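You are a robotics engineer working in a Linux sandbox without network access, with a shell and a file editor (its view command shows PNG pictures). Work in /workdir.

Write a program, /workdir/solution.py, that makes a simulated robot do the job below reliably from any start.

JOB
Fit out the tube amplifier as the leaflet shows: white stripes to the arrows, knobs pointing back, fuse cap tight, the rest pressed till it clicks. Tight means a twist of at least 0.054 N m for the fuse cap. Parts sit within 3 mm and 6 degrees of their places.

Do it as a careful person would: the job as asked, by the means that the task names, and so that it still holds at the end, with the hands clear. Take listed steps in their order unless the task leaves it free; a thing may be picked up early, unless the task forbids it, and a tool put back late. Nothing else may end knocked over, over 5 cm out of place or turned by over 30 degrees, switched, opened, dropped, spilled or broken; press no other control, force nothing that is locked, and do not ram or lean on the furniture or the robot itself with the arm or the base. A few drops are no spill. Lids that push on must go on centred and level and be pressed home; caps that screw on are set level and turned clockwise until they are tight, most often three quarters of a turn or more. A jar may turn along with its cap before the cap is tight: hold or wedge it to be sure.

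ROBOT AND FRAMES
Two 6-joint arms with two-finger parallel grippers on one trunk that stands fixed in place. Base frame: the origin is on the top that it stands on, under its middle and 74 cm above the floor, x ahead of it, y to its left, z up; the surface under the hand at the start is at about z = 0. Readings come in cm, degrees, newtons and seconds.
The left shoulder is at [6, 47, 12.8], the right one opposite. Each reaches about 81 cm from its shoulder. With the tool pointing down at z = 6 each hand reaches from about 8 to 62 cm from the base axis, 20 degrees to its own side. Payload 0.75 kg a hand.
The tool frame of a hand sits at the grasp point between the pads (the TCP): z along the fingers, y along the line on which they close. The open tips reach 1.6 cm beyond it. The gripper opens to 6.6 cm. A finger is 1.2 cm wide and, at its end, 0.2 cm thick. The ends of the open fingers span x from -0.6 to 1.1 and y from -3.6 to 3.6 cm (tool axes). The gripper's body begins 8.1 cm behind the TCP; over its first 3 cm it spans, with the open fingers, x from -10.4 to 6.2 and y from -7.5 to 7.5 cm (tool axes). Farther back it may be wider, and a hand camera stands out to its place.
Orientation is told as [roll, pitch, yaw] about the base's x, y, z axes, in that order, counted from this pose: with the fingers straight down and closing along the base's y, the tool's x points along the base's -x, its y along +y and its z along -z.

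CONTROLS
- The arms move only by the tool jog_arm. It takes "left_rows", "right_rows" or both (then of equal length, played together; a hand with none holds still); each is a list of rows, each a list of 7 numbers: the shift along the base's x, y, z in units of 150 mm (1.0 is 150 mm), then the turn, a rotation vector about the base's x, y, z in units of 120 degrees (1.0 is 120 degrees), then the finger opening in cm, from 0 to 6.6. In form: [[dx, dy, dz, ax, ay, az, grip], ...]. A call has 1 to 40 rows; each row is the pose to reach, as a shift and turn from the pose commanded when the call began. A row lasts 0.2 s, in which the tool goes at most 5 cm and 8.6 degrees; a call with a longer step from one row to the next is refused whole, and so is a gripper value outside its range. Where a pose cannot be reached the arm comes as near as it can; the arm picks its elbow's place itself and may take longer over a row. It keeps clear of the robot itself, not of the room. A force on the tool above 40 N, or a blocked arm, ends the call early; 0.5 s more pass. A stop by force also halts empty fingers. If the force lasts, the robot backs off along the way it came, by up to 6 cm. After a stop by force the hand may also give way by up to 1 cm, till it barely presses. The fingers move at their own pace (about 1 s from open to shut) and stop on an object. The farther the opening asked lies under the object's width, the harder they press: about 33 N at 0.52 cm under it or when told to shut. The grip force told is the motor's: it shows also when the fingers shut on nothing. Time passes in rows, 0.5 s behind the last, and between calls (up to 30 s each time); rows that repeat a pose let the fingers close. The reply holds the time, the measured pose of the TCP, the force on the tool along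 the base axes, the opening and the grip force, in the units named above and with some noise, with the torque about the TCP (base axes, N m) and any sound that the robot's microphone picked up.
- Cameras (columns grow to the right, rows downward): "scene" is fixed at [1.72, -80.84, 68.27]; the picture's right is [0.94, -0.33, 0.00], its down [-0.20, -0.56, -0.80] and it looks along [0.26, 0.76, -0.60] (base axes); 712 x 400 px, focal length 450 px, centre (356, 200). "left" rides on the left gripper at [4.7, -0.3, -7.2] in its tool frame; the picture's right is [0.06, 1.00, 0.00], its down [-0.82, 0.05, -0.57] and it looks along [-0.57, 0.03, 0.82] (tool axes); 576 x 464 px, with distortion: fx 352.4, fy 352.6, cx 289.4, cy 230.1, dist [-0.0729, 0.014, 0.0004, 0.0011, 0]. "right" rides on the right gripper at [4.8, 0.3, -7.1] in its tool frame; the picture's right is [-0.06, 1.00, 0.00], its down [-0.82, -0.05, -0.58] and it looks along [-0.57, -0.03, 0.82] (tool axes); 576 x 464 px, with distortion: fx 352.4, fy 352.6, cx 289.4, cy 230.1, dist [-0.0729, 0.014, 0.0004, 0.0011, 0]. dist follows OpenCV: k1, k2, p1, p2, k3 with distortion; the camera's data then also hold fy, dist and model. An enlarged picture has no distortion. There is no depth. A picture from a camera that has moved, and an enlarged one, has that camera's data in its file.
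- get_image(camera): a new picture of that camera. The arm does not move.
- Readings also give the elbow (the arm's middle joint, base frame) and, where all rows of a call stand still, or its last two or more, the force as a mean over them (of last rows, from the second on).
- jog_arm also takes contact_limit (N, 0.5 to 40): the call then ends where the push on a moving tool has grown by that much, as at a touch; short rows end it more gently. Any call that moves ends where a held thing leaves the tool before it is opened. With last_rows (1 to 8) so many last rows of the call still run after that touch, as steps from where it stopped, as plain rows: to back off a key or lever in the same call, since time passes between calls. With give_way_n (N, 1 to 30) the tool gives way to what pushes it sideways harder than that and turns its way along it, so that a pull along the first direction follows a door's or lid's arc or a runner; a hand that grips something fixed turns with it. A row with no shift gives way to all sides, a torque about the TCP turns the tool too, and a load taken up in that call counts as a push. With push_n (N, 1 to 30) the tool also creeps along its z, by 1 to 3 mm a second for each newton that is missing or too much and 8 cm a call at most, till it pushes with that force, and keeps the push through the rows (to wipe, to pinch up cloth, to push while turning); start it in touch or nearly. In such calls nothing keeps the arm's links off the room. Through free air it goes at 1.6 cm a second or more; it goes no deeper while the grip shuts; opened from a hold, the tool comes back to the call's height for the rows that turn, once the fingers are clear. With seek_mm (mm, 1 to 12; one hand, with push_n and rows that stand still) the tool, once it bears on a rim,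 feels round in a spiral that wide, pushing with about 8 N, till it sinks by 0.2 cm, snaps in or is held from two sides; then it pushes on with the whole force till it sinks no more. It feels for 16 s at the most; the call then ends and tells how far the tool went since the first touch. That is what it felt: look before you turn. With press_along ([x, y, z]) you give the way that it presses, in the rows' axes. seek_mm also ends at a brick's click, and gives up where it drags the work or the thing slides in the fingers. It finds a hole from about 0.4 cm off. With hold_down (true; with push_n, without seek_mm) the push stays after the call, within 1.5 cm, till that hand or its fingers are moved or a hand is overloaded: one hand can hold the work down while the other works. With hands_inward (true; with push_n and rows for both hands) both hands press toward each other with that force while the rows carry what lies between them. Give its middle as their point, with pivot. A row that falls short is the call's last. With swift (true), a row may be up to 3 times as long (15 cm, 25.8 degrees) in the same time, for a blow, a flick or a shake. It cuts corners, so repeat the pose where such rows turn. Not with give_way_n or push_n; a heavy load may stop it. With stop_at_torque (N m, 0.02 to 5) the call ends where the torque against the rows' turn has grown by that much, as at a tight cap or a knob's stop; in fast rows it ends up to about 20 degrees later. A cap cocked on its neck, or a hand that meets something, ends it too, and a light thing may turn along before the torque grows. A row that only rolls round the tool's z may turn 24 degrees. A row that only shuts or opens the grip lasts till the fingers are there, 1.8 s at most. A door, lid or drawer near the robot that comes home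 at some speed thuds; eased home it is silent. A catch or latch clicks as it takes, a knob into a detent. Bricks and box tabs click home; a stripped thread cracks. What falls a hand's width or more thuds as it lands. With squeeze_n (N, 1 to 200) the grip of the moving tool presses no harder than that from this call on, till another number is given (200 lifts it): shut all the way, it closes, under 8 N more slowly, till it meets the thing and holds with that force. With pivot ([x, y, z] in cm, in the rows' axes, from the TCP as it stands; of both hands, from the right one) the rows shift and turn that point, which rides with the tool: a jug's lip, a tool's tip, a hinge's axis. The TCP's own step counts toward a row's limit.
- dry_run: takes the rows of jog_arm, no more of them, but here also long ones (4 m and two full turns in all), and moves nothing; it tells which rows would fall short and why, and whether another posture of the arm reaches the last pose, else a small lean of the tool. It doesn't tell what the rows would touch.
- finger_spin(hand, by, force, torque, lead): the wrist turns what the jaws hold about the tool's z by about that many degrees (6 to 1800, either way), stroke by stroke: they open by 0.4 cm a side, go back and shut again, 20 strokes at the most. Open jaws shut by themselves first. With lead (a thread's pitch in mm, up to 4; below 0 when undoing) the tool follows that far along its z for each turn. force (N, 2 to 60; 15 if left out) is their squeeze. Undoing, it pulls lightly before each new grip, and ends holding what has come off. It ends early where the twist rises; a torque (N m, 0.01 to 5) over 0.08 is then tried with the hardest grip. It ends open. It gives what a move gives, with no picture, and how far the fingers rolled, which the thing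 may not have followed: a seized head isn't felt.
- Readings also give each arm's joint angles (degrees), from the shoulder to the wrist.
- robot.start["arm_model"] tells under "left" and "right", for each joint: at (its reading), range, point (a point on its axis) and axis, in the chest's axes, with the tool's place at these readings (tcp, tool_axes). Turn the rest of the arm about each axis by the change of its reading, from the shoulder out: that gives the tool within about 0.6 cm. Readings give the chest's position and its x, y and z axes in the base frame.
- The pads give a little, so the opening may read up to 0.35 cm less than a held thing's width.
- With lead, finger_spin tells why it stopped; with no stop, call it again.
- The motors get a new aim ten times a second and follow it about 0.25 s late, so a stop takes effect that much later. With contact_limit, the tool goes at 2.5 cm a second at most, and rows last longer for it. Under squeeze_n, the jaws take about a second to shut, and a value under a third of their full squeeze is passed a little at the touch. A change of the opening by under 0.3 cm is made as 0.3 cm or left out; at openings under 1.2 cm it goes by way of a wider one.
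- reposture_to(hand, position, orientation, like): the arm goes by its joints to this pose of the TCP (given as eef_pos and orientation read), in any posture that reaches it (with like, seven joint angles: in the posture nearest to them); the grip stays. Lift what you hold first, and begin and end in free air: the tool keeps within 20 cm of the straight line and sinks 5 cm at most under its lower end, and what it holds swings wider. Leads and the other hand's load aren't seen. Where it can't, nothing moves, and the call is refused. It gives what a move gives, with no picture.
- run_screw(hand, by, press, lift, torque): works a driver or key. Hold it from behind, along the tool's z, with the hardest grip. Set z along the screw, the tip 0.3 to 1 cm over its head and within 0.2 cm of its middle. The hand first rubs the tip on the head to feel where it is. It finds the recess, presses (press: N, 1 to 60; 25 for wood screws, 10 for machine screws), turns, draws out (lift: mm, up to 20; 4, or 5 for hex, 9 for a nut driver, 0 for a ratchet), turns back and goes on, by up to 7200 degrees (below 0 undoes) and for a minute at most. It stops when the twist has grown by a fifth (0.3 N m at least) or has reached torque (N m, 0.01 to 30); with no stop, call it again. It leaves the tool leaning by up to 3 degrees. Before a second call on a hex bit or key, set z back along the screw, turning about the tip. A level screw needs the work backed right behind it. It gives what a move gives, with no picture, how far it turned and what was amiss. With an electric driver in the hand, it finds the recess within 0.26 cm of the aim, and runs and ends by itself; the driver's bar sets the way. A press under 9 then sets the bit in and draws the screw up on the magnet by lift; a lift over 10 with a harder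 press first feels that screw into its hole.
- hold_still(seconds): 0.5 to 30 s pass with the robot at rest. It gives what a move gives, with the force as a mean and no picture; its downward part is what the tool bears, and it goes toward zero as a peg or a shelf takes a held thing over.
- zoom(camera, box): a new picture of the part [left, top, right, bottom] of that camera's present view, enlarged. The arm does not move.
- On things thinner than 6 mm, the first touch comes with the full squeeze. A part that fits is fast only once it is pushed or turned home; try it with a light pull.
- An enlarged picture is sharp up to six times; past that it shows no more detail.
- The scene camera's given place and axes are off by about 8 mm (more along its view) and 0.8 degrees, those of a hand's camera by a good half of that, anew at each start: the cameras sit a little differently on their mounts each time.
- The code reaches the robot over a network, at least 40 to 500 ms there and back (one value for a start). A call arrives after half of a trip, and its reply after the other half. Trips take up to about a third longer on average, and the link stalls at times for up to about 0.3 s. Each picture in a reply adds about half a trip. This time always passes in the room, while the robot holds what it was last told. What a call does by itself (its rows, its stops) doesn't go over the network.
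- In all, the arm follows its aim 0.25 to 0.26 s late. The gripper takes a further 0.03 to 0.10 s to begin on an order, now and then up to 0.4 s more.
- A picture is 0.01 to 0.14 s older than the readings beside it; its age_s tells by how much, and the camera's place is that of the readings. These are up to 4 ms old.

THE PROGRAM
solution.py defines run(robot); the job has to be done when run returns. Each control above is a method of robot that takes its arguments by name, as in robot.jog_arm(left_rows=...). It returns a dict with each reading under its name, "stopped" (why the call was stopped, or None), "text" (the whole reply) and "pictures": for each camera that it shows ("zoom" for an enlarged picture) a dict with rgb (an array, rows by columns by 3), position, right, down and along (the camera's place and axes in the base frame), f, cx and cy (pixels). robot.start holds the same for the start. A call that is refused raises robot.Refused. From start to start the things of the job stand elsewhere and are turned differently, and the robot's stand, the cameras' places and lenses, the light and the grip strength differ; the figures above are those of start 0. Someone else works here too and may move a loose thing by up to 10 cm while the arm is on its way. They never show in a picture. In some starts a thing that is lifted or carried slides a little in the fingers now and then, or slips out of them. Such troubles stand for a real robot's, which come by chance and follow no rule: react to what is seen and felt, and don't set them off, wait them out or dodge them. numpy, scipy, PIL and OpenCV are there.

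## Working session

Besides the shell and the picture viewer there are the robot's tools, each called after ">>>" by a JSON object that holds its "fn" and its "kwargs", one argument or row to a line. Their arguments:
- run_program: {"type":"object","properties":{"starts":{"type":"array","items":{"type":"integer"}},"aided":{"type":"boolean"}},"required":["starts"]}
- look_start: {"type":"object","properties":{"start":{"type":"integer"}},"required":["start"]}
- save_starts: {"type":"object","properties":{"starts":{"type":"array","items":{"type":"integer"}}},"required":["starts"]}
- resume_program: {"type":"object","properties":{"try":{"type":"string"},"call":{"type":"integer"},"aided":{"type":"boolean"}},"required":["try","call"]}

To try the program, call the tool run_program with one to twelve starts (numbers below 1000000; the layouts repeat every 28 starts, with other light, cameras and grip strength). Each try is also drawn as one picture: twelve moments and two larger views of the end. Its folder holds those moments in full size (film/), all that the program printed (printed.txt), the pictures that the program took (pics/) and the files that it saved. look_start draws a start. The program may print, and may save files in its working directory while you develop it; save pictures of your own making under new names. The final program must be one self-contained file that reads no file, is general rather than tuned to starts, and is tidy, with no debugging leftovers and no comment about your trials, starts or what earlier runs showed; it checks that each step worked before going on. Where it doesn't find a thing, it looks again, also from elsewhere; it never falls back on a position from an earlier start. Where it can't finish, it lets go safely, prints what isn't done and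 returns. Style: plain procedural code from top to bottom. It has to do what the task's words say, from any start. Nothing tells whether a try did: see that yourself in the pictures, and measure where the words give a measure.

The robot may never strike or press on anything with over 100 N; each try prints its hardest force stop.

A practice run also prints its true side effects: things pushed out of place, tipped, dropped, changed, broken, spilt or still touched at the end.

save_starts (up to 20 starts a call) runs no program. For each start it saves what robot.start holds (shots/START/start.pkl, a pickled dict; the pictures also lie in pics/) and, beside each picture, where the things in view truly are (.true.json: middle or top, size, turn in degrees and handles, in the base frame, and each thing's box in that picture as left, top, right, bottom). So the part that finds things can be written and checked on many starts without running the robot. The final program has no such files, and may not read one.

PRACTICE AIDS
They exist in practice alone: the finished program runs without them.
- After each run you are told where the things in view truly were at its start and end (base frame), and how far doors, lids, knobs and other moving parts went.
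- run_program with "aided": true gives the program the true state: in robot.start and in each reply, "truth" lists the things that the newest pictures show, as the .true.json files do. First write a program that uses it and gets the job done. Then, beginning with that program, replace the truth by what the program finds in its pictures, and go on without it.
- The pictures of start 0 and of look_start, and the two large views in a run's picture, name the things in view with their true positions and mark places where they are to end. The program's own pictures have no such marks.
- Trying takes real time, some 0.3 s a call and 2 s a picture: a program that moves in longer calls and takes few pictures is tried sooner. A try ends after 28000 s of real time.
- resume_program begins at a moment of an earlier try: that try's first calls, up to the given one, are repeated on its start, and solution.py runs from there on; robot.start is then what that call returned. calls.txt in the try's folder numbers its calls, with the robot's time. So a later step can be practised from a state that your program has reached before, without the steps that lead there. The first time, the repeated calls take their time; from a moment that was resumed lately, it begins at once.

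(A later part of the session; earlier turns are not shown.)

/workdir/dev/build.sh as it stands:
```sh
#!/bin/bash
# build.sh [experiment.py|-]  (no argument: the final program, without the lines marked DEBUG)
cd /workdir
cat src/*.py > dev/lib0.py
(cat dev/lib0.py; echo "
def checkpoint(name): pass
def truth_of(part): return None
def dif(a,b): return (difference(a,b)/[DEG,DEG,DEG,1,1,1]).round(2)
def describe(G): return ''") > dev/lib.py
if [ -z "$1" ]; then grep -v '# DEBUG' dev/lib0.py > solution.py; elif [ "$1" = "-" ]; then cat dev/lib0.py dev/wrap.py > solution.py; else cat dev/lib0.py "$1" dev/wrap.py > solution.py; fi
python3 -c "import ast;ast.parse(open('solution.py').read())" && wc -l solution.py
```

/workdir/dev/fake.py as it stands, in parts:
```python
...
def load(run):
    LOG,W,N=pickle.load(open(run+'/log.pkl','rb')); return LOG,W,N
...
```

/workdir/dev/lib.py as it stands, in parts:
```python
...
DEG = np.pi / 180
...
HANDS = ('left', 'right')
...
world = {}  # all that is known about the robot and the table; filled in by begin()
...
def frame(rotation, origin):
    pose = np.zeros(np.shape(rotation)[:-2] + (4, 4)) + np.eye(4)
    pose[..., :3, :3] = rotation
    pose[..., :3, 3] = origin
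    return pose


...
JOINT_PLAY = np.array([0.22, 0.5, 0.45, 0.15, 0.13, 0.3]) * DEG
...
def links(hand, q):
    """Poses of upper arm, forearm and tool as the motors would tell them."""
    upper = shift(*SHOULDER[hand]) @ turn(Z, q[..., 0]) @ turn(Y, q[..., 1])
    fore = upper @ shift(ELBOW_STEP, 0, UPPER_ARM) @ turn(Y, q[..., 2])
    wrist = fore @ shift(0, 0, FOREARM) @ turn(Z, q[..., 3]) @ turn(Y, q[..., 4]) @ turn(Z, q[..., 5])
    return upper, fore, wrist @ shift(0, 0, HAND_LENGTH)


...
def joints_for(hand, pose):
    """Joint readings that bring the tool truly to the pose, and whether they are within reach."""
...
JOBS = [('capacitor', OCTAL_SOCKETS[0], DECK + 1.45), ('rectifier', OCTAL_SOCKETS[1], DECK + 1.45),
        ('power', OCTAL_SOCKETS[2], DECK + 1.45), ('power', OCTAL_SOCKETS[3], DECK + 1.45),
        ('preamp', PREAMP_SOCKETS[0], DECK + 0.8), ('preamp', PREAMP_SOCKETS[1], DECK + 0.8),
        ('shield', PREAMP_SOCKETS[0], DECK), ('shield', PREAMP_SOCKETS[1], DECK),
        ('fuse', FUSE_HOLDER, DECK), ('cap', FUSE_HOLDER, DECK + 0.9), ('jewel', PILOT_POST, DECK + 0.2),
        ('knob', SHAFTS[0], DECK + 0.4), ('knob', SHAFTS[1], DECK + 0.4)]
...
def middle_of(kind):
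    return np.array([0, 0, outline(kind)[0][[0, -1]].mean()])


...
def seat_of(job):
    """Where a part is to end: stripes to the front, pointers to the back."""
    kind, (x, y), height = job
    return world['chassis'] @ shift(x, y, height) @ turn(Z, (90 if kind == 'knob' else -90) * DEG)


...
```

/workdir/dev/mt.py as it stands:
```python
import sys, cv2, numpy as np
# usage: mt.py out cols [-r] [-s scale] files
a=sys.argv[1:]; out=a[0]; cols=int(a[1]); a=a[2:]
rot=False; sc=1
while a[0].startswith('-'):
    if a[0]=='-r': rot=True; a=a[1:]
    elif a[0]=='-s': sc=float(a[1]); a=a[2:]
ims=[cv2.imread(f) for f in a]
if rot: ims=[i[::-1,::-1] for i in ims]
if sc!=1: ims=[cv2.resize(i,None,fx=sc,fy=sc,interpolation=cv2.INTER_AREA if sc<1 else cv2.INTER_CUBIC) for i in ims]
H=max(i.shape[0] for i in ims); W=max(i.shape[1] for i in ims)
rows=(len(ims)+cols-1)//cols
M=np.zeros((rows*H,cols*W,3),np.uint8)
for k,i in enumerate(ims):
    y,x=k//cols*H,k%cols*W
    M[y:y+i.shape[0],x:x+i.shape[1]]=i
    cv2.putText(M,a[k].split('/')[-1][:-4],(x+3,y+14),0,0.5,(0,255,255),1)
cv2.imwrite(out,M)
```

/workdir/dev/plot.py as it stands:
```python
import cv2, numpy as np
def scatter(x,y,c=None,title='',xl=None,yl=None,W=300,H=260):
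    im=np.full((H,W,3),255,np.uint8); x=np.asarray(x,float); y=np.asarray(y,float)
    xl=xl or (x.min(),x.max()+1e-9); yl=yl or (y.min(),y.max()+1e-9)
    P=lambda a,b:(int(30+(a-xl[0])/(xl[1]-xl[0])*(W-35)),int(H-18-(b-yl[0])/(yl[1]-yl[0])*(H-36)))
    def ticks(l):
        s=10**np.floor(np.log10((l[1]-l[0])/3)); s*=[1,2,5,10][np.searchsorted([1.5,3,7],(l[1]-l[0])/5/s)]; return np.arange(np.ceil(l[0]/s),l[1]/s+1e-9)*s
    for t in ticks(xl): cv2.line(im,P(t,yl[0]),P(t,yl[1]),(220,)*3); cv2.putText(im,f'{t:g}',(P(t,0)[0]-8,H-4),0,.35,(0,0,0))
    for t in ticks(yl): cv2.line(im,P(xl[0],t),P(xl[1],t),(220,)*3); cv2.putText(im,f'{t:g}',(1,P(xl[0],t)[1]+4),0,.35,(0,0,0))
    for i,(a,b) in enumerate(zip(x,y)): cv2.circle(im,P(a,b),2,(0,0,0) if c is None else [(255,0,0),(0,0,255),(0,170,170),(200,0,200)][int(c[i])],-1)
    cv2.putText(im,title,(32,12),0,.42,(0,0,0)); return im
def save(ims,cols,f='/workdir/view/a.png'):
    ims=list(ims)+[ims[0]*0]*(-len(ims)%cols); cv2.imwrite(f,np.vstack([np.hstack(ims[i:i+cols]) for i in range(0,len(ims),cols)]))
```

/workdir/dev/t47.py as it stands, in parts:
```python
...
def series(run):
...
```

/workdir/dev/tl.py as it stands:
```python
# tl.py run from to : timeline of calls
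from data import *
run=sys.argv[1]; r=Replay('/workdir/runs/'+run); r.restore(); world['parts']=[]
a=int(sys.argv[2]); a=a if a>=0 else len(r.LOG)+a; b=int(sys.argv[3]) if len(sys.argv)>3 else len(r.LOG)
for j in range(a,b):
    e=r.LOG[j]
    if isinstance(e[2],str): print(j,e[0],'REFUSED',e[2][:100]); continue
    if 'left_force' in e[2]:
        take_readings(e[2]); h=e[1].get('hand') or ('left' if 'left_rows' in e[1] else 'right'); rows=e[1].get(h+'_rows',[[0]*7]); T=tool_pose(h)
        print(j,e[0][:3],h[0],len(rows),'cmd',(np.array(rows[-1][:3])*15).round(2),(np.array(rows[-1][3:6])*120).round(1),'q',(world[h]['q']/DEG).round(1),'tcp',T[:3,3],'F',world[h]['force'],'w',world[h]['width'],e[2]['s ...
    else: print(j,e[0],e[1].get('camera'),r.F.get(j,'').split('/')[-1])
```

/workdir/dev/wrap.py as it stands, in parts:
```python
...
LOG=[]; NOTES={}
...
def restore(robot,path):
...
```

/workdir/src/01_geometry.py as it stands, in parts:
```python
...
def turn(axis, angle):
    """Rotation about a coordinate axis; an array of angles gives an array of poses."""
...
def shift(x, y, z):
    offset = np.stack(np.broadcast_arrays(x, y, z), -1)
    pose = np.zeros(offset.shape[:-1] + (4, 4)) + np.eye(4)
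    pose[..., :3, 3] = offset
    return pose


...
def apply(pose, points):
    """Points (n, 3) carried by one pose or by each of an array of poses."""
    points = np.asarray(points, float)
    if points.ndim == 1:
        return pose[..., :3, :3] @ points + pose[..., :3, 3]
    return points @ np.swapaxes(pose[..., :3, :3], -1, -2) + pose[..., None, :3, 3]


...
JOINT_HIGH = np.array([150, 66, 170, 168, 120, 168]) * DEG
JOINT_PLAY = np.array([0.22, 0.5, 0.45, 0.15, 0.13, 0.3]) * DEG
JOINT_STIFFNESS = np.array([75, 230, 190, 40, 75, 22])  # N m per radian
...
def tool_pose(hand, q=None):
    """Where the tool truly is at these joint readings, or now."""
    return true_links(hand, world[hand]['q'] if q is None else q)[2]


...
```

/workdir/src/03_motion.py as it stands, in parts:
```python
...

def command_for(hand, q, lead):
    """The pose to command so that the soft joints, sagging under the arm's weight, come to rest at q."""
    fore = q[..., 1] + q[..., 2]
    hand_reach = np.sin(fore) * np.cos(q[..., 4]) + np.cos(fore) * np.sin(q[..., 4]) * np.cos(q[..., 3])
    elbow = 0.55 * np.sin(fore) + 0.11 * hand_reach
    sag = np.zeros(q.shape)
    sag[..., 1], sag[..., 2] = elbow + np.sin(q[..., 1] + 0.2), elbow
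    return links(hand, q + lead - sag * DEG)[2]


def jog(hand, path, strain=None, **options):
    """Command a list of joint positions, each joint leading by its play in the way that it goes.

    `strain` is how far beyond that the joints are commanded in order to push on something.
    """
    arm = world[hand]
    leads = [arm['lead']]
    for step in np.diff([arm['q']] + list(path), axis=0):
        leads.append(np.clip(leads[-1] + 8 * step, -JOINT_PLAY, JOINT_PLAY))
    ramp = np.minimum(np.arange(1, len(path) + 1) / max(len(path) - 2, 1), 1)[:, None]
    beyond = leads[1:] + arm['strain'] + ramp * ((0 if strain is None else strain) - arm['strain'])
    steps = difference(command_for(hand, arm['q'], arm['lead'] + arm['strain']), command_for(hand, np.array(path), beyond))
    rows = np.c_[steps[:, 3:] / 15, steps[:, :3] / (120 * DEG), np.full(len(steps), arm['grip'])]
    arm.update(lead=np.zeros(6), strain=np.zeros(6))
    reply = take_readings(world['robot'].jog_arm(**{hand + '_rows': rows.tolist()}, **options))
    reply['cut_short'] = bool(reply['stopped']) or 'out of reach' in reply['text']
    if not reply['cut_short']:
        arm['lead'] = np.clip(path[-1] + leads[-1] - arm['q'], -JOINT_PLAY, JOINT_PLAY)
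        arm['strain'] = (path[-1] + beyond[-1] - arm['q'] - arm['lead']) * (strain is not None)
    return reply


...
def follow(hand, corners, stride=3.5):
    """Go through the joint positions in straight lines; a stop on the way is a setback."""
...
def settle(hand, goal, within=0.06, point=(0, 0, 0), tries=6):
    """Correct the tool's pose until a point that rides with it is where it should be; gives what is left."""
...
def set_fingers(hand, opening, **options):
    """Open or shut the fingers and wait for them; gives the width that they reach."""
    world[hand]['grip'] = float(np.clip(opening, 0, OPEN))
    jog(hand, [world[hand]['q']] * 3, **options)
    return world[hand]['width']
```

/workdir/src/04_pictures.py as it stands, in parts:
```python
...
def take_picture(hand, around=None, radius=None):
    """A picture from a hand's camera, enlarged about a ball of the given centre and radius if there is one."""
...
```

View /workdir/view/a.png

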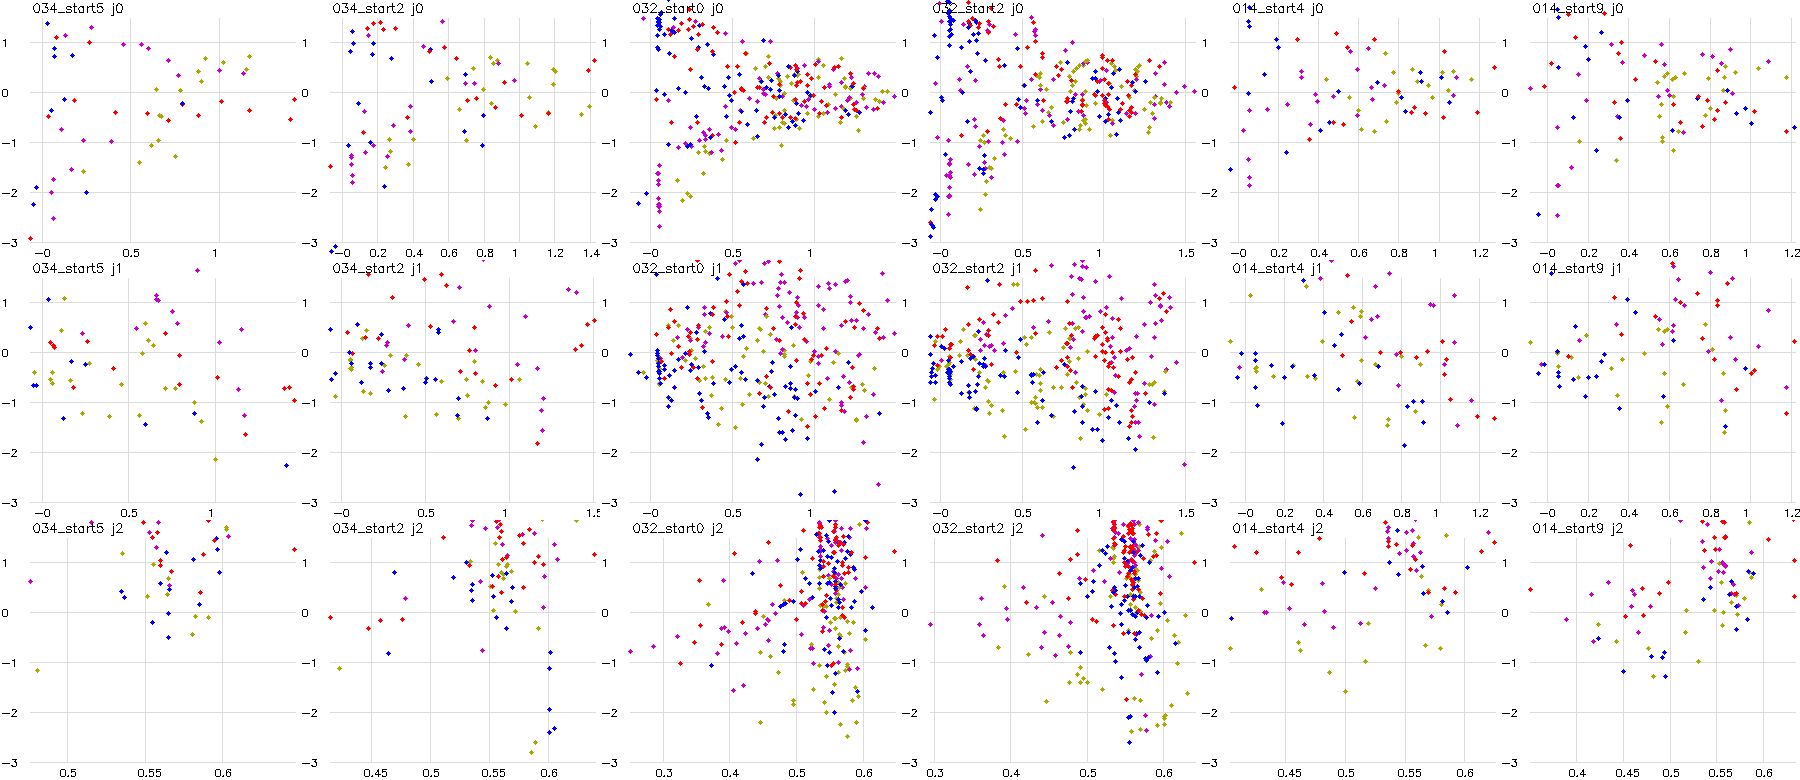

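```bash
cd /workdir && cat > dev/t48.py <<'E'
from t47 import *
from scipy.optimize import least_squares
S=pickle.load(open('dev/series.pkl','rb'))
for h in HANDS: world[h]=dict(base=np.eye(4),fingers=np.eye(4),offset=np.zeros(6))
def loads(q):
    fore=q[:,1]+q[:,2]; hr=np.sin(fore)*np.cos(q[:,4])+np.cos(fore)*np.sin(q[:,4])*np.cos(q[:,3]); el=.55*np.sin(fore)+.11*hr
    L=np.zeros(q.shape); L[:,1]=el+np.sin(q[:,1]+.2); L[:,2]=el; return L
ims=[[],[],[],[]]
for r in ['034_start5','034_start2','032_start0','032_start2','014_start4','014_start9']:
    A=[]
    for h in HANDS:
        D=[d for d in S[r] if d['h']==h and d['seg']==0 and abs(d['F']).max()<8 and d['q'][4]>20*DEG]
        q=np.array([d['q'] for d in D]); C=links(h,np.array([d['qc'] for d in D]))[2]; dq=q-np.array([d['q0'] for d in D]); ok=abs(dq)>1.5*DEG; way=np.sign(dq); L=loads(q); tau=np.array([d['tau'] for d in D])
        def lag(x): return (joints_for(h,frame(C[:,:3,:3]@Rotation.from_rotvec(x[:3]*DEG).as_matrix(),C[:,:3,3]+x[3:6]))[0]-q)/DEG
        def res(x): return ((lag(x)+L*np.r_[0,x[6:8],0,0,0]-way*(x[8:14]+abs(L)*np.r_[0,x[14:16],0,0,0]))*ok).ravel()
        x=least_squares(res,np.r_[np.zeros(6),1,1,JOINT_PLAY/DEG,0,0],loss='soft_l1',f_scale=.15).x
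        print(r,h,len(D),'sag',x[6:8],'play',x[8:14],'perload',x[14:],'rms',res(x).reshape(-1,6).std(0))
        A.append((L,lag(x),way,ok,tau,np.full(len(q),h=='left')))
    L,lg,way,ok,tau,left=[np.concatenate(a) for a in zip(*A)]
    m=ok[:,1]; ims[0].append(plot.scatter(L[m,1],lg[m,1],(way[m,1]>0)+2*left[m],r+' shoulder lag/load',yl=(-3,1.5)))
    ims[1].append(plot.scatter(tau[:,1],lg[:,1]+L[:,1],(way[:,1]>0)+2*left,'shoulder lag+sag / tau',yl=(-1.5,1.5),xl=(-5,5)))
    ims[2].append(plot.scatter(tau[:,2],lg[:,2]+L[:,2],(way[:,2]>0)+2*left,'elbow lag+sag / tau',yl=(-1.5,1.5),xl=(-5,5)))
    ims[3].append(plot.scatter(tau[:,0],lg[:,0],(way[:,0]>0)+2*left,'waist lag / tau',yl=(-1,1),xl=(-2,2)))
plot.save(sum(ims,[]),6)
E
rm -f view/a.png; OMP_NUM_THREADS=1 python3 dev/t48.py
```

```text
034_start5 left 33 sag [0.86 1.61] play [ 0.19  0.02 -0.47  0.17  0.15  0.27] perload [0.8  1.94] rms [0.22 0.23 0.28 0.22 0.29 0.26]
034_start5 right 32 sag [1.08 1.12] play [0.26 0.09 0.8  0.07 0.12 0.32] perload [ 0.5  -0.79] rms [0.29 0.25 0.31 0.21 0.23 0.34]
034_start2 left 44 sag [1.02 1.03] play [0.22 0.2  0.67 0.15 0.11 0.22] perload [ 0.45 -0.4 ] rms [0.19 0.18 0.26 0.25 0.18 0.28]
034_start2 right 82 sag [0.95 1.43] play [ 0.3   0.14 -0.76  0.17  0.1   0.3 ] perload [0.52 2.29] rms [0.17 0.13 0.23 0.17 0.2  0.21]
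032_start0 left 244 sag [1.03 1.23] play [0.2  0.22 0.23 0.2  0.08 0.28] perload [0.38 0.24] rms [0.15 0.16 0.24 0.21 0.16 0.21]
032_start0 right 243 sag [1.01 1.15] play [0.21 0.16 0.04 0.16 0.04 0.3 ] perload [0.51 0.79] rms [0.17 0.13 0.16 0.22 0.16 0.21]
032_start2 left 244 sag [1.01 1.13] play [0.2  0.2  0.18 0.17 0.07 0.25] perload [0.41 0.46] rms [0.18 0.16 0.26 0.22 0.19 0.22]
032_start2 right 234 sag [0.98 1.27] play [0.25 0.19 0.49 0.17 0.1  0.25] perload [ 0.44 -0.03] rms [0.18 0.16 0.21 0.21 0.17 0.23]
014_start4 left 43 sag [1.03 1.18] play [0.19 0.21 0.15 0.23 0.06 0.25] perload [0.45 0.65] rms [0.25 0.13 0.19 0.18 0.21 0.25]
014_start4 right 37 sag [1.02 0.94] play [0.24 0.23 0.17 0.19 0.09 0.33] perload [0.37 0.32] rms [0.32 0.14 0.17 0.23 0.17 0.32]
014_start9 left 50 sag [1.02 1.05] play [0.28 0.06 0.07 0.24 0.09 0.37] perload [0.66 0.49] rms [0.34 0.19 0.31 0.25 0.2  0.35]
014_start9 right 42 sag [1.19 1.03] play [0.2  0.3  0.46 0.22 0.07 0.2 ] perload [0.42 0.03] rms [0.31 0.19 0.24 0.21 0.25 0.35]
```

View /workdir/view/a.png

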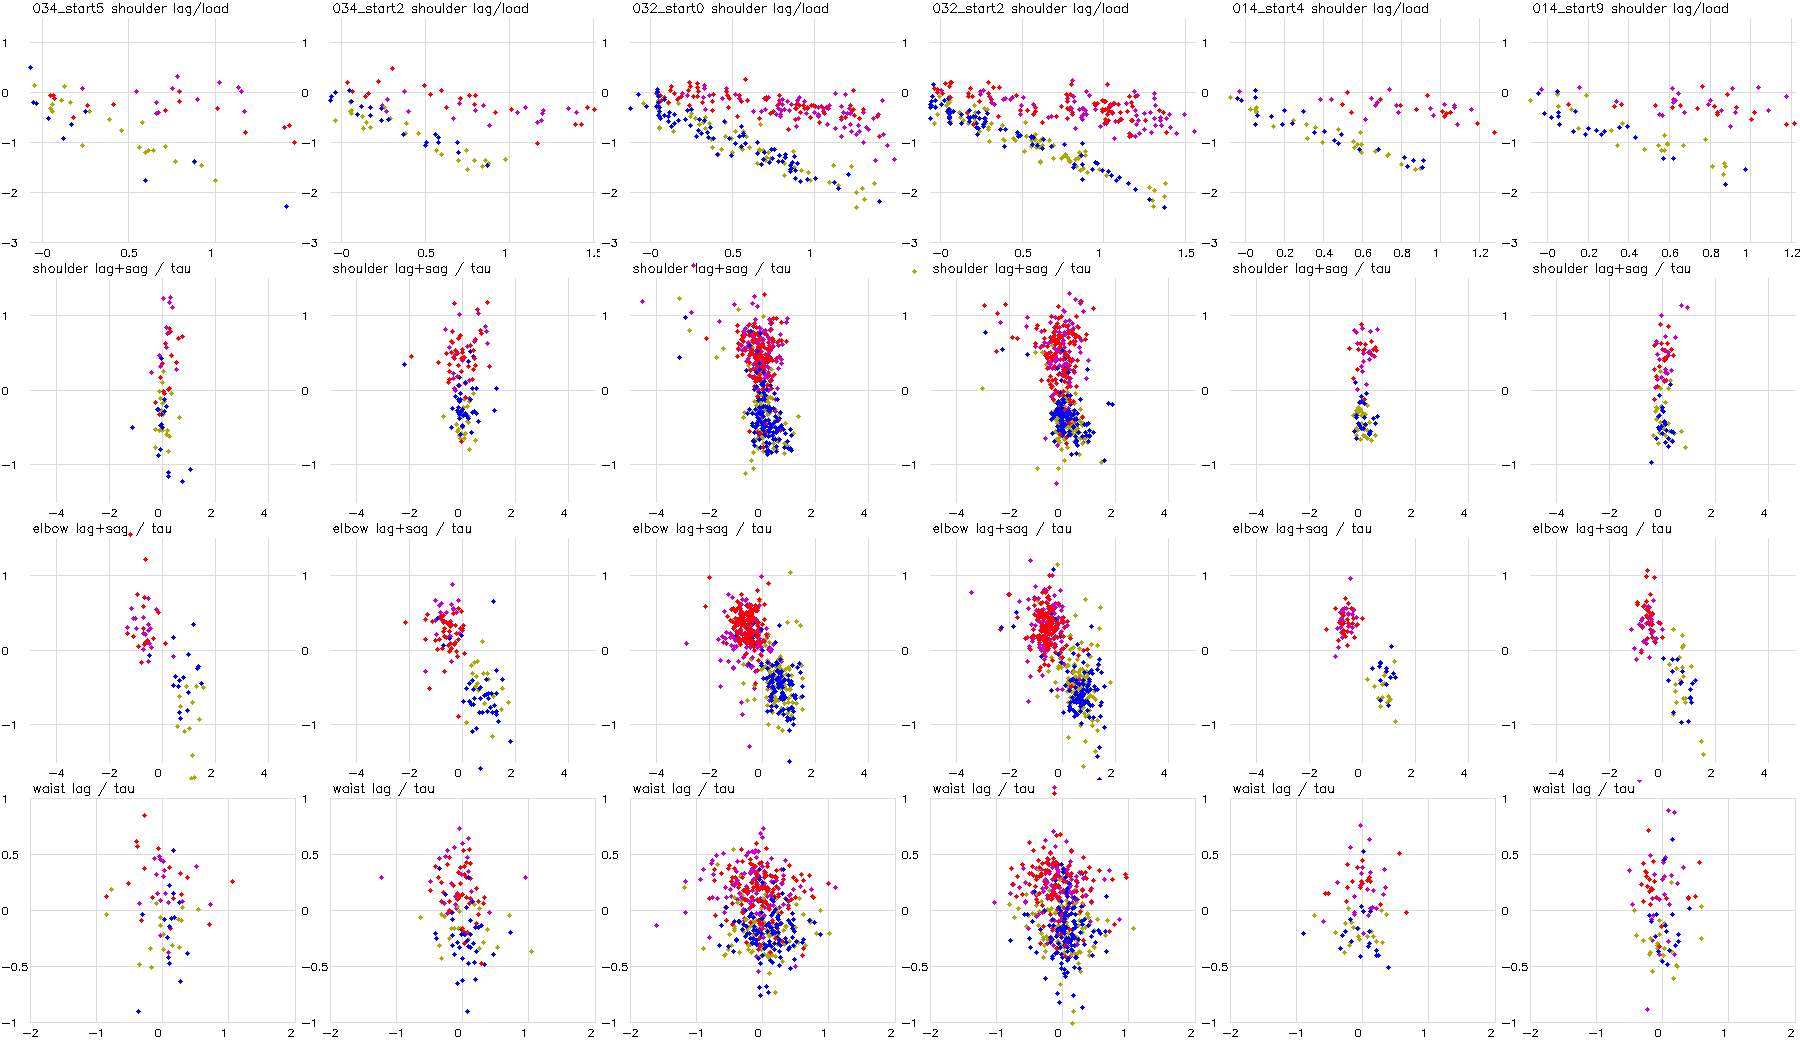

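```bash
cd /workdir && python3 - <<'E'
def sub(f,a,b):
    s=open('src/'+f).read(); assert s.count(a)==1,(f,a,s.count(a)); open('src/'+f,'w').write(s.replace(a,b))
sub('01_geometry.py',"JOINT_PLAY = np.array([0.22, 0.5, 0.45, 0.15, 0.13, 0.3]) * DEG","JOINT_PLAY = np.array([0.2, 0.17, 0.17, 0.15, 0.1, 0.26]) * DEG  # the friction band of unloaded joints")
sub('03_motion.py','''def command_for(hand, q, lead):
    """The pose to command so that the soft joints, sagging under the arm's weight, come to rest at q."""
    fore = q[..., 1] + q[..., 2]
    hand_reach = np.sin(fore) * np.cos(q[..., 4]) + np.cos(fore) * np.sin(q[..., 4]) * np.cos(q[..., 3])
    elbow = 0.55 * np.sin(fore) + 0.11 * hand_reach
    sag = np.zeros(q.shape)
    sag[..., 1], sag[..., 2] = elbow + np.sin(q[..., 1] + 0.2), elbow
    return links(hand, q + lead - sag * DEG)[2]
''','''def sag_at(q):
    """How far the soft joints give under the arm's weight."""
    fore = q[..., 1] + q[..., 2]
    hand_reach = np.sin(fore) * np.cos(q[..., 4]) + np.cos(fore) * np.sin(q[..., 4]) * np.cos(q[..., 3])
    elbow = 0.55 * np.sin(fore) + 0.11 * hand_reach
    sag = np.zeros(q.shape)
    sag[..., 1], sag[..., 2] = elbow + np.sin(q[..., 1] + 0.2), 1.15 * elbow
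    return sag * DEG


def within_play(q, lead):
    """As much of a lead as the joints' friction, which grows with their load, can hold back."""
    play = JOINT_PLAY + 0.42 * np.abs(sag_at(q))
    return np.clip(lead, -play, play)


def command_for(hand, q, lead):
    """The pose to command so that the joints come to rest at q."""
    return links(hand, q + lead - sag_at(q))[2]
''')
sub('03_motion.py','''    for step in np.diff([arm['q']] + list(path), axis=0):
        leads.append(np.clip(leads[-1] + 8 * step, -JOINT_PLAY, JOINT_PLAY))
''','''    for q, step in zip(path, np.diff([arm['q']] + list(path), axis=0)):
        leads.append(within_play(q, leads[-1] + 8 * step))
''')
sub('03_motion.py',"np.clip(path[-1] + leads[-1] - arm['q'], -JOINT_PLAY, JOINT_PLAY)","within_play(arm['q'], path[-1] + leads[-1] - arm['q'])")
E
grep -n JOINT_PLAY src/*.py
cat > dev/e14.py <<'E'
def experiment(robot):
    restore(robot,'034_start2/cp_capon.pkl'); hand='right'; part=[p for p in world['parts'] if p['kind']=='cap'][0]
    seat=seat_of(JOBS[9]); part['width']=0; world[hand]['grip']=3.5
    def cap(): 
        take_picture(hand,apply(seat,middle_of('cap')),3)
        return [(t['centre'],t['yaw']) for t in LOG[-1][2]['truth'] if t['name']=='fuse cap']
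    set_fingers(hand,3.3)
    axis=shift(0,0,2.0+0.3+0.9)@seat@turn(Y,np.pi)
    q=joints_for(hand,axis@turn(Z,np.arange(0,360,5)*DEG)@world[hand]['fingers'])[0]; q0=q[np.abs(q[:,5]+100*DEG).argmin()]
    settle(hand,tool_pose(hand,q0)); print(cap())
    for force in (4,4,4,6,6,9,9,13,20,33):
        set_fingers(hand,0,squeeze_n=force); s=''
        q=world[hand]['q'].copy()
        for k in range(1,5):
            r=jog(hand,[q+np.r_[0,0,0,0,0,(k*20-d)*DEG] for d in (14,7,0,0,0)])
            s+=f" {-r[hand+'_ft_torque'][2]:.2f}"
        print(force,r[hand+'_grip_force'],r[hand+'_width'],s,world[hand]['force'],cap())
        set_fingers(hand,3.3); follow(hand,[q0])
E
dev/build.sh dev/e14.py
```

```text
src/01_geometry.py:127:JOINT_PLAY = np.array([0.2, 0.17, 0.17, 0.15, 0.1, 0.26]) * DEG  # the friction band of unloaded joints
src/03_motion.py:41:    play = JOINT_PLAY + 0.42 * np.abs(sag_at(q))
2203 solution.py
```

>>> {"fn": "resume_program", "kwargs": {
  "try": "034_start2",
  "call": 179,
  "aided": true
}}

```text
start 2: the program ran to its end; ended at 622 s after 88 calls; force stops 0; side effects: none; picture: runs/035_start2/film.png
truly, at the start (base frame, cm): amplifier chassis middle [31.6, -7.5, 5.9], turned -89.0 degrees; filter capacitor middle [41.4, 33.8, 1.8], turned 91.0 degrees; brown-based rectifier tube middle [54.6, 21.2, 2.1], turned 45.0 degrees; black-based power tube middle [17.6, 32.6, 1.6], turned -124.0 degrees; black-based power tube middle [48.2, -12.2, 1.6], turned -100.0 degrees; small preamp tube middle [21.5, 18.5, 1.0], turned -104.0 degrees; small preamp tube middle [21.1, 13.0, 1.0], turned 53.0 degrees; tube shield middle [35.6, -41.0, 1.4], turned 148.0 degrees; tube shield middle [52.4, -39.1, 1.4], turned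 -158.0 degrees; fuse cap middle [29.6, -30.8, 1.4], turned 71.0 degrees; pilot lamp jewel middle [40.5, -26.7, 0.9], turned -72.0 degrees; pointer knob middle [48.7, -19.5, 1.0], turned -33.0 degrees; drilled tube block middle [33.0, 18.6, 1.0], turned -86.0 degrees; amplifier leaflet middle [66.0, -12.0, 13.3], turned -86.0 degrees
truly, at the end (base frame, cm): amplifier chassis middle [31.6, -7.5, 5.9], turned -89.0 degrees; filter capacitor middle [41.4, 33.8, 1.8], turned 91.0 degrees; brown-based rectifier tube middle [54.6, 21.2, 2.1], turned 45.0 degrees; black-based power tube middle [17.6, 32.6, 1.6], turned -124.0 degrees; black-based power tube middle [48.2, -12.2, 1.6], turned -100.0 degrees; small preamp tube middle [21.5, 18.5, 1.0], turned -104.0 degrees; small preamp tube middle [21.1, 13.0, 1.0], turned 53.0 degrees; tube shield middle [35.6, -41.0, 1.4], turned 148.0 degrees; tube shield middle [52.4, -39.1, 1.4], turned -158.0 degrees; fuse cap middle [24.9, -18.8, 7.5], turned -2.0 degrees; pilot lamp jewel middle [40.5, -26.7, 0.9], turned -72.0 degrees; pointer knob middle [48.7, -19.5, 1.0], turned -33.0 degrees; drilled tube block middle [33.0, 18.5, 1.0], turned -85.0 degrees; amplifier leaflet middle [66.0, -12.0, 13.3], turned -86.0 degrees
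[([24.9, -18.8, 7.8], 81.0)]
4 4.0 2.34  -0.10 -0.05 -0.04 -0.04 [-0.7 -0.7 -3. ] [([24.9, -18.8, 7.8], 0.0)]
4 4.4 2.38  -0.02 -0.06 -0.05 -0.02 [-1.5 -0.1 -0.3] [([24.9, -18.8, 7.8], -80.0)]
4 3.9 2.3  -0.04 -0.02 -0.02 -0.04 [-0.1 -0.8 -2.4] [([24.9, -18.8, 7.7], -159.0)]
6 6.5 2.22  -0.00 -0.04 -0.07 -0.00 [-3.3 -3.7  0.7] [([24.9, -18.8, 7.7], 120.0)]
6 7.0 2.26  -0.03 -0.05 -0.03 -0.09 [ 1.8  4.3 -5.8] [([24.9, -18.8, 7.7], 39.0)]
9 6.8 2.34  -0.06 -0.07 -0.04 -0.03 [-2.  -2.3  3.5] [([24.9, -18.8, 7.6], -42.0)]
9 9.4 2.34  -0.03 -0.05 -0.05 -0.06 [-2.9 -2.2 -3.4] [([24.9, -18.8, 7.6], -122.0)]
13 10.4 2.18  -0.06 -0.10 -0.02 -0.06 [ -9.2 -10.8   7.2] [([24.9, -18.8, 7.6], 162.0)]
20 17.4 2.22  -0.06 -0.07 -0.05 -0.06 [-1.8 -2.  -0.5] [([24.9, -18.8, 7.5], 83.0)]
33 32.9 2.26  -0.04 -0.04 -0.05 -0.02 [-5.7 -7.7  4.5] [([24.9, -18.8, 7.5], 2.0)]
calls 89 cpu 1
```

```bash
cd /workdir && tail -2 runs/035_start2/calls.txt && sed -i 's/for force in (4,4,4,6,6,9,9,13,20,33):/for force in (3,3,3,3,4,5,6,8,11,15,20,26,33,33):/; s/{-r\[hand/{r[hand/' dev/e14.py && dev/build.sh dev/e14.py
```

```text
266 618.0 s jog_arm
267 622.0 s jog_arm
2203 solution.py
```

>>> {"fn": "resume_program", "kwargs": {
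  "try": "035_start2",
  "call": 267,
  "aided": true
}}

```text
start 2: the program ran to its end; ended at 825 s after 120 calls; force stops 11, the hardest at 53 N; side effects: none; picture: runs/036_start2/film.png
truly, at the start (base frame, cm): amplifier chassis middle [31.6, -7.5, 5.9], turned -89.0 degrees; filter capacitor middle [41.4, 33.8, 1.8], turned 91.0 degrees; brown-based rectifier tube middle [54.6, 21.2, 2.1], turned 45.0 degrees; black-based power tube middle [17.6, 32.6, 1.6], turned -124.0 degrees; black-based power tube middle [48.2, -12.2, 1.6], turned -100.0 degrees; small preamp tube middle [21.5, 18.5, 1.0], turned -104.0 degrees; small preamp tube middle [21.1, 13.0, 1.0], turned 53.0 degrees; tube shield middle [35.6, -41.0, 1.4], turned 148.0 degrees; tube shield middle [52.4, -39.1, 1.4], turned -158.0 degrees; fuse cap middle [29.6, -30.8, 1.4], turned 71.0 degrees; pilot lamp jewel middle [40.5, -26.7, 0.9], turned -72.0 degrees; pointer knob middle [48.7, -19.5, 1.0], turned -33.0 degrees; drilled tube block middle [33.0, 18.6, 1.0], turned -86.0 degrees; amplifier leaflet middle [66.0, -12.0, 13.3], turned -86.0 degrees
truly, at the end (base frame, cm): amplifier chassis middle [31.6, -7.5, 5.9], turned -89.0 degrees; filter capacitor middle [41.4, 33.8, 1.8], turned 91.0 degrees; brown-based rectifier tube middle [54.6, 21.2, 2.1], turned 45.0 degrees; black-based power tube middle [17.6, 32.6, 1.6], turned -124.0 degrees; black-based power tube middle [48.2, -12.2, 1.6], turned -100.0 degrees; small preamp tube middle [21.5, 18.5, 1.0], turned -104.0 degrees; small preamp tube middle [21.1, 13.0, 1.0], turned 53.0 degrees; tube shield middle [35.6, -41.0, 1.4], turned 148.0 degrees; tube shield middle [52.4, -39.1, 1.4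], turned -158.0 degrees; fuse cap middle [24.9, -18.8, 7.4], turned 150.0 degrees; pilot lamp jewel middle [40.5, -26.7, 0.9], turned -72.0 degrees; pointer knob middle [48.7, -19.5, 1.0], turned -33.0 degrees; drilled tube block middle [33.0, 18.5, 1.0], turned -85.0 degrees; amplifier leaflet middle [66.0, -12.0, 13.3], turned -86.0 degrees
(the readings are from after the stop); the commanded pose is now the measured one 
4 3.2 1.68  0.09 0.21 0.43 -0.07 [-1.6 -1.4  1.6] [([24.9, -18.8, 7.4], 148.0)]
  [53 jog_arm] stopped in row 3 (right hand): the force on the tool passed its limit at 50 N (the readings are from after the stop); the commanded pose is now the measured one 
5 0.5 2.11  0.11 0.28 0.43 -0.06 [-1.2 -1.8  1.2] [([24.9, -18.8, 7.4], 148.0)]
  [61 jog_arm] stopped in row 3 (right hand): the force on the tool passed its limit at 46 N (the readings are from after the stop); the commanded pose is now the measured one 
6 0.5 1.83  0.14 0.19 0.36 0.00 [-2.6 -2.7  4.5] [([24.9, -18.8, 7.4], 148.0)]
  [69 jog_arm] stopped in row 3 (right hand): the force on the tool passed its limit at 49 N (the readings are from after the stop); the commanded pose is now the measured one 
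8 1.3 1.87  0.12 0.28 0.42 0.02 [-1.7 -0.3  1.1] [([24.9, -18.8, 7.4], 148.0)]
  [77 jog_arm] stopped in row 2 (right hand): the force on the tool passed its limit at 52 N (the readings are from after the stop); the commanded pose is now the measured one 
11 8.7 1.52  0.22 0.24 0.34 -0.01 [0.3 0.4 0.4] [([24.9, -18.8, 7.4], 148.0)]
  [85 jog_arm] stopped in row 3 (right hand): the force on the tool passed its limit at 50 N (the readings are from after the stop); the commanded pose is now the measured one 
15 12.0 1.56  0.23 0.21 0.35 -0.07 [-1.5 -2.6  3.8] [([24.9, -18.8, 7.4], 149.0)]
  [93 jog_arm] stopped in row 3 (right hand): the force on the tool passed its limit at 48 N (the readings are from after the stop); the commanded pose is now the measured one 
20 19.8 1.79  0.26 0.27 0.38 -0.11 [ 0.2 -0.6 -0.2] [([24.9, -18.8, 7.4], 150.0)]
  [101 jog_arm] stopped in row 3 (right hand): the force on the tool passed its limit at 45 N (the readings are from after the stop); the commanded pose is now the measured one 
26 28.4 1.72  0.35 0.39 0.46 -0.10 [-0.1 -1.1  0.8] [([24.9, -18.8, 7.4], 152.0)]
  [109 jog_arm] stopped in row 3 (right hand): the force on the tool passed its limit at 49 N (the readings are from after the stop); the commanded pose is now the measured one 
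33 3.6 0.04  0.53 0.59 0.46 0.01 [-1.4 -6.5  5. ] [([24.9, -18.8, 7.4], 151.0)]
  [117 jog_arm] stopped in row 3 (right hand): the force on the tool passed its limit at 48 N (the readings are from after the stop); the commanded pose is now the measured one 
33 32.8 1.76  0.62 0.57 0.40 -0.08 [-0.2 -1.1  1.9] [([24.9, -18.8, 7.4], 150.0)]
calls 121 cpu 1
```

```bash
cd /workdir && grep -v '^  \[' runs/036_start2/printed.txt | cut -c1-150; OMP_NUM_THREADS=1 python3 dev/tl.py 036_start2 24 58 | cut -c1-210;  rm -f view/a.png; python3 dev/mt.py view/a.png 4 -s 0.75 $(ls runs/036_start2/pics/*_zoom.png | tail -15 | head -8)
```

```text
[([24.9, -18.8, 7.5], -2.0)]
3 4.0 2.38  0.08 0.08 0.08 0.01 [-1.2 -0.1  0.6] [([24.9, -18.8, 7.5], -83.0)]
3 2.0 2.3  0.05 0.06 0.04 0.07 [-1.   0.2 -0.1] [([24.9, -18.8, 7.4], -157.0)]
3 2.7 2.38  0.06 0.10 0.11 0.06 [-5.1 -4.6  1.3] [([24.9, -18.8, 7.4], 148.0)]
3 2.1 1.56  0.04 0.20 0.37 -0.03 [-3.7 -1.8  0.5] [([24.9, -18.8, 7.4], 148.0)]
4 3.2 1.68  0.09 0.21 0.43 -0.07 [-1.6 -1.4  1.6] [([24.9, -18.8, 7.4], 148.0)]
5 0.5 2.11  0.11 0.28 0.43 -0.06 [-1.2 -1.8  1.2] [([24.9, -18.8, 7.4], 148.0)]
6 0.5 1.83  0.14 0.19 0.36 0.00 [-2.6 -2.7  4.5] [([24.9, -18.8, 7.4], 148.0)]
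8 1.3 1.87  0.12 0.28 0.42 0.02 [-1.7 -0.3  1.1] [([24.9, -18.8, 7.4], 148.0)]
11 8.7 1.52  0.22 0.24 0.34 -0.01 [0.3 0.4 0.4] [([24.9, -18.8, 7.4], 148.0)]
15 12.0 1.56  0.23 0.21 0.35 -0.07 [-1.5 -2.6  3.8] [([24.9, -18.8, 7.4], 149.0)]
20 19.8 1.79  0.26 0.27 0.38 -0.11 [ 0.2 -0.6 -0.2] [([24.9, -18.8, 7.4], 150.0)]
26 28.4 1.72  0.35 0.39 0.46 -0.10 [-0.1 -1.1  0.8] [([24.9, -18.8, 7.4], 152.0)]
33 3.6 0.04  0.53 0.59 0.46 0.01 [-1.4 -6.5  5. ] [([24.9, -18.8, 7.4], 151.0)]
33 32.8 1.76  0.62 0.57 0.40 -0.08 [-0.2 -1.1  1.9] [([24.9, -18.8, 7.4], 150.0)]
calls 121 cpu 1Traceback (most recent call last):
  File "/workdir/dev/tl.py", line 3, in <module>
    run=sys.argv[1]; r=Replay('/workdir/runs/'+run); r.restore(); world['parts']=[]
                                                     ~~~~~~~~~^^
  File "/workdir/dev/fake.py", line 34, in restore
    begin(s)
    ~~~~~^^^
  File "/workdir/dev/lib.py", line 1282, in begin
    told_shift=np.zeros(3), grip=OPEN, lens=robot.start['pictures'][hand])
                                            ~~~~~~~~~~~~~~~~~~~~~~~^^^^^^
KeyError: 'left'
```

View /workdir/view/a.png

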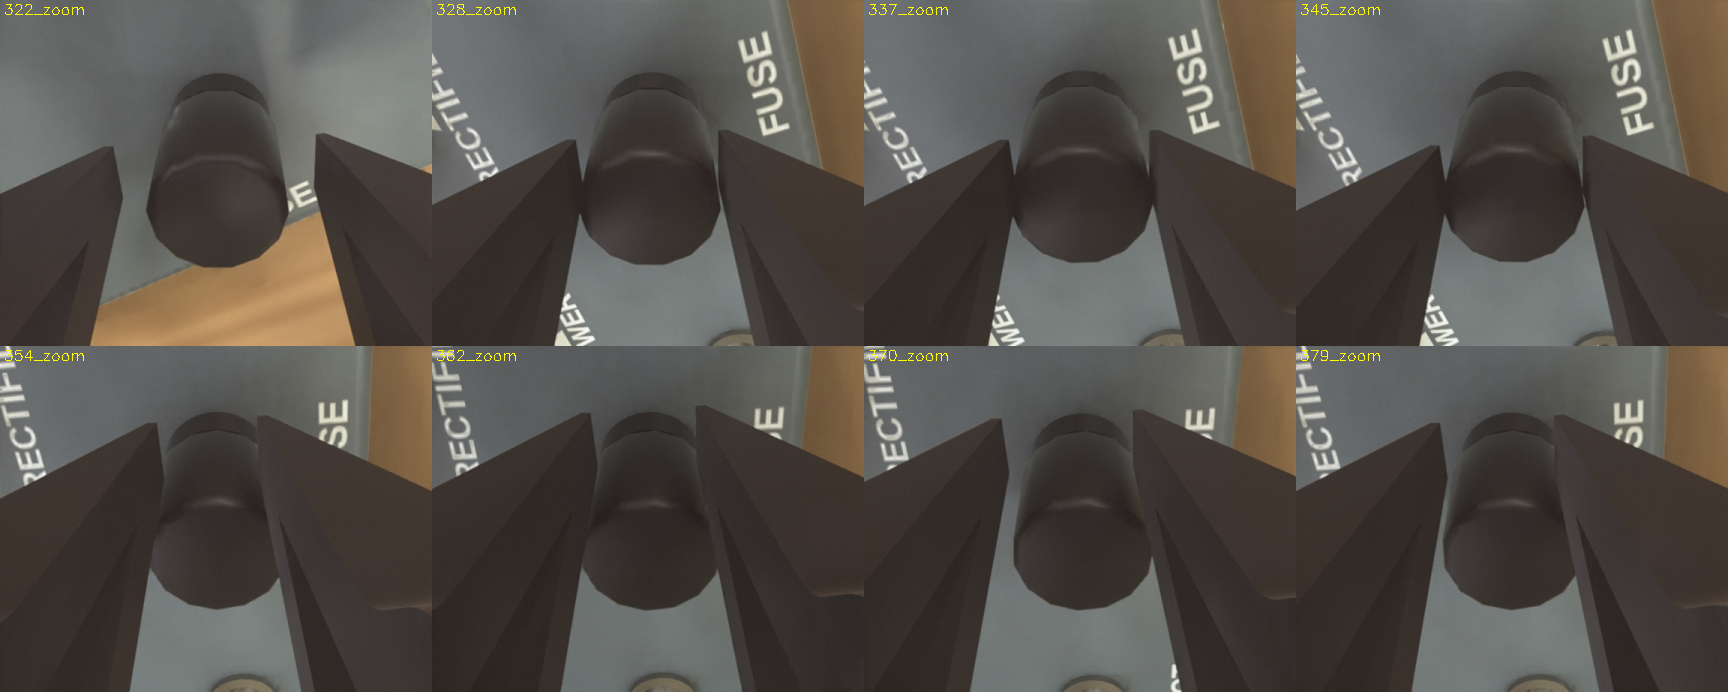

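```bash
cd /workdir && cat dev/truthworld.py && cat dev/t41.py
```

```text
from data import *
import json,glob
def things(n):
    T=[]
    for m in (n,n+28):
        for f in glob.glob(f'/workdir/shots/{m}/pics/*.true.json'):
            for t in json.load(open(f))['things']:
                if not any(t['name']==u['name'] and length(np.subtract(t['centre'],u['centre']))<1 for u in T): T.append(t)
    return T
def setup(n):
    begin(Ideal(n)); T=things(n)
    for h in HANDS: world[h]['q']=REST.copy()
    for t in T:
        x,y,z=t['centre']; P=shift(x,y,0)@turn(Z,t['yaw']*DEG)
        if 'chassis' in t['name']: world['chassis']=P@shift(.1,-.3,0)
        elif 'leaf' in t['name']: world['leaflet']=P@turn(Z,np.pi/2)@shift(-9.9,0,0)
        elif 'block' in t['name']: world['block']=P@turn(Z,np.pi/2)
        else:
            k=KIND[t['name'][:3]]
            if k=='fuse': continue
            if t['tilt']<20: pose=shift(x,y,z)@shift(*-middle_of(k))
            else: pose=shift(x,y,z)@turn(Z,t['yaw']*DEG)@turn(Y,t['tilt']*DEG)@shift(*-middle_of(k))@turn(Z,RANDOM.uniform(0,6.3)*(k in MARKS))
            world['parts'].append(new_part(k,pose))
    if 'block' not in world: world['block']=shift(100,100,0)
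    ends=world['block']@shift([-7.6,7.6],0,.4); world['parts'].append(new_part('fuse',ends[length(ends[:,:3,3]).argmin()]))
    world['fixtures']=chassis_solids(world['chassis'])+[leaflet_solid(world['leaflet'],22),block_solid(world['block'])]
from truthworld import *
for n in range(28):
    setup(n); out=[]; any_={h:0 for h in HANDS}
    for job in JOBS:
        k=job[0]; L=[p for p in world['parts'] if p['kind']==k and not p['fitted']]
        if not L: continue
        c=[best_pick(k,p['pose'],surroundings([p]),any_) for p in L]; i=int(np.argmin([x[0] for x in c])); p=L[i]; c=c[i]
        if c[0]>2.5: out.append(f"{k}:{c[0]:.1f}@{apply(p['pose'],middle_of(k)).round()} w{c[3]:.1f} gap{clearance(c[1],joints_for(c[1],p['pose']@c[2])[0],surroundings([p]),c[3]+c[4],other=False):.2f}")
        p.update(fitted=True,pose=seat_of(job))
    if out: print(n,' '.join(out),flush=True)
```

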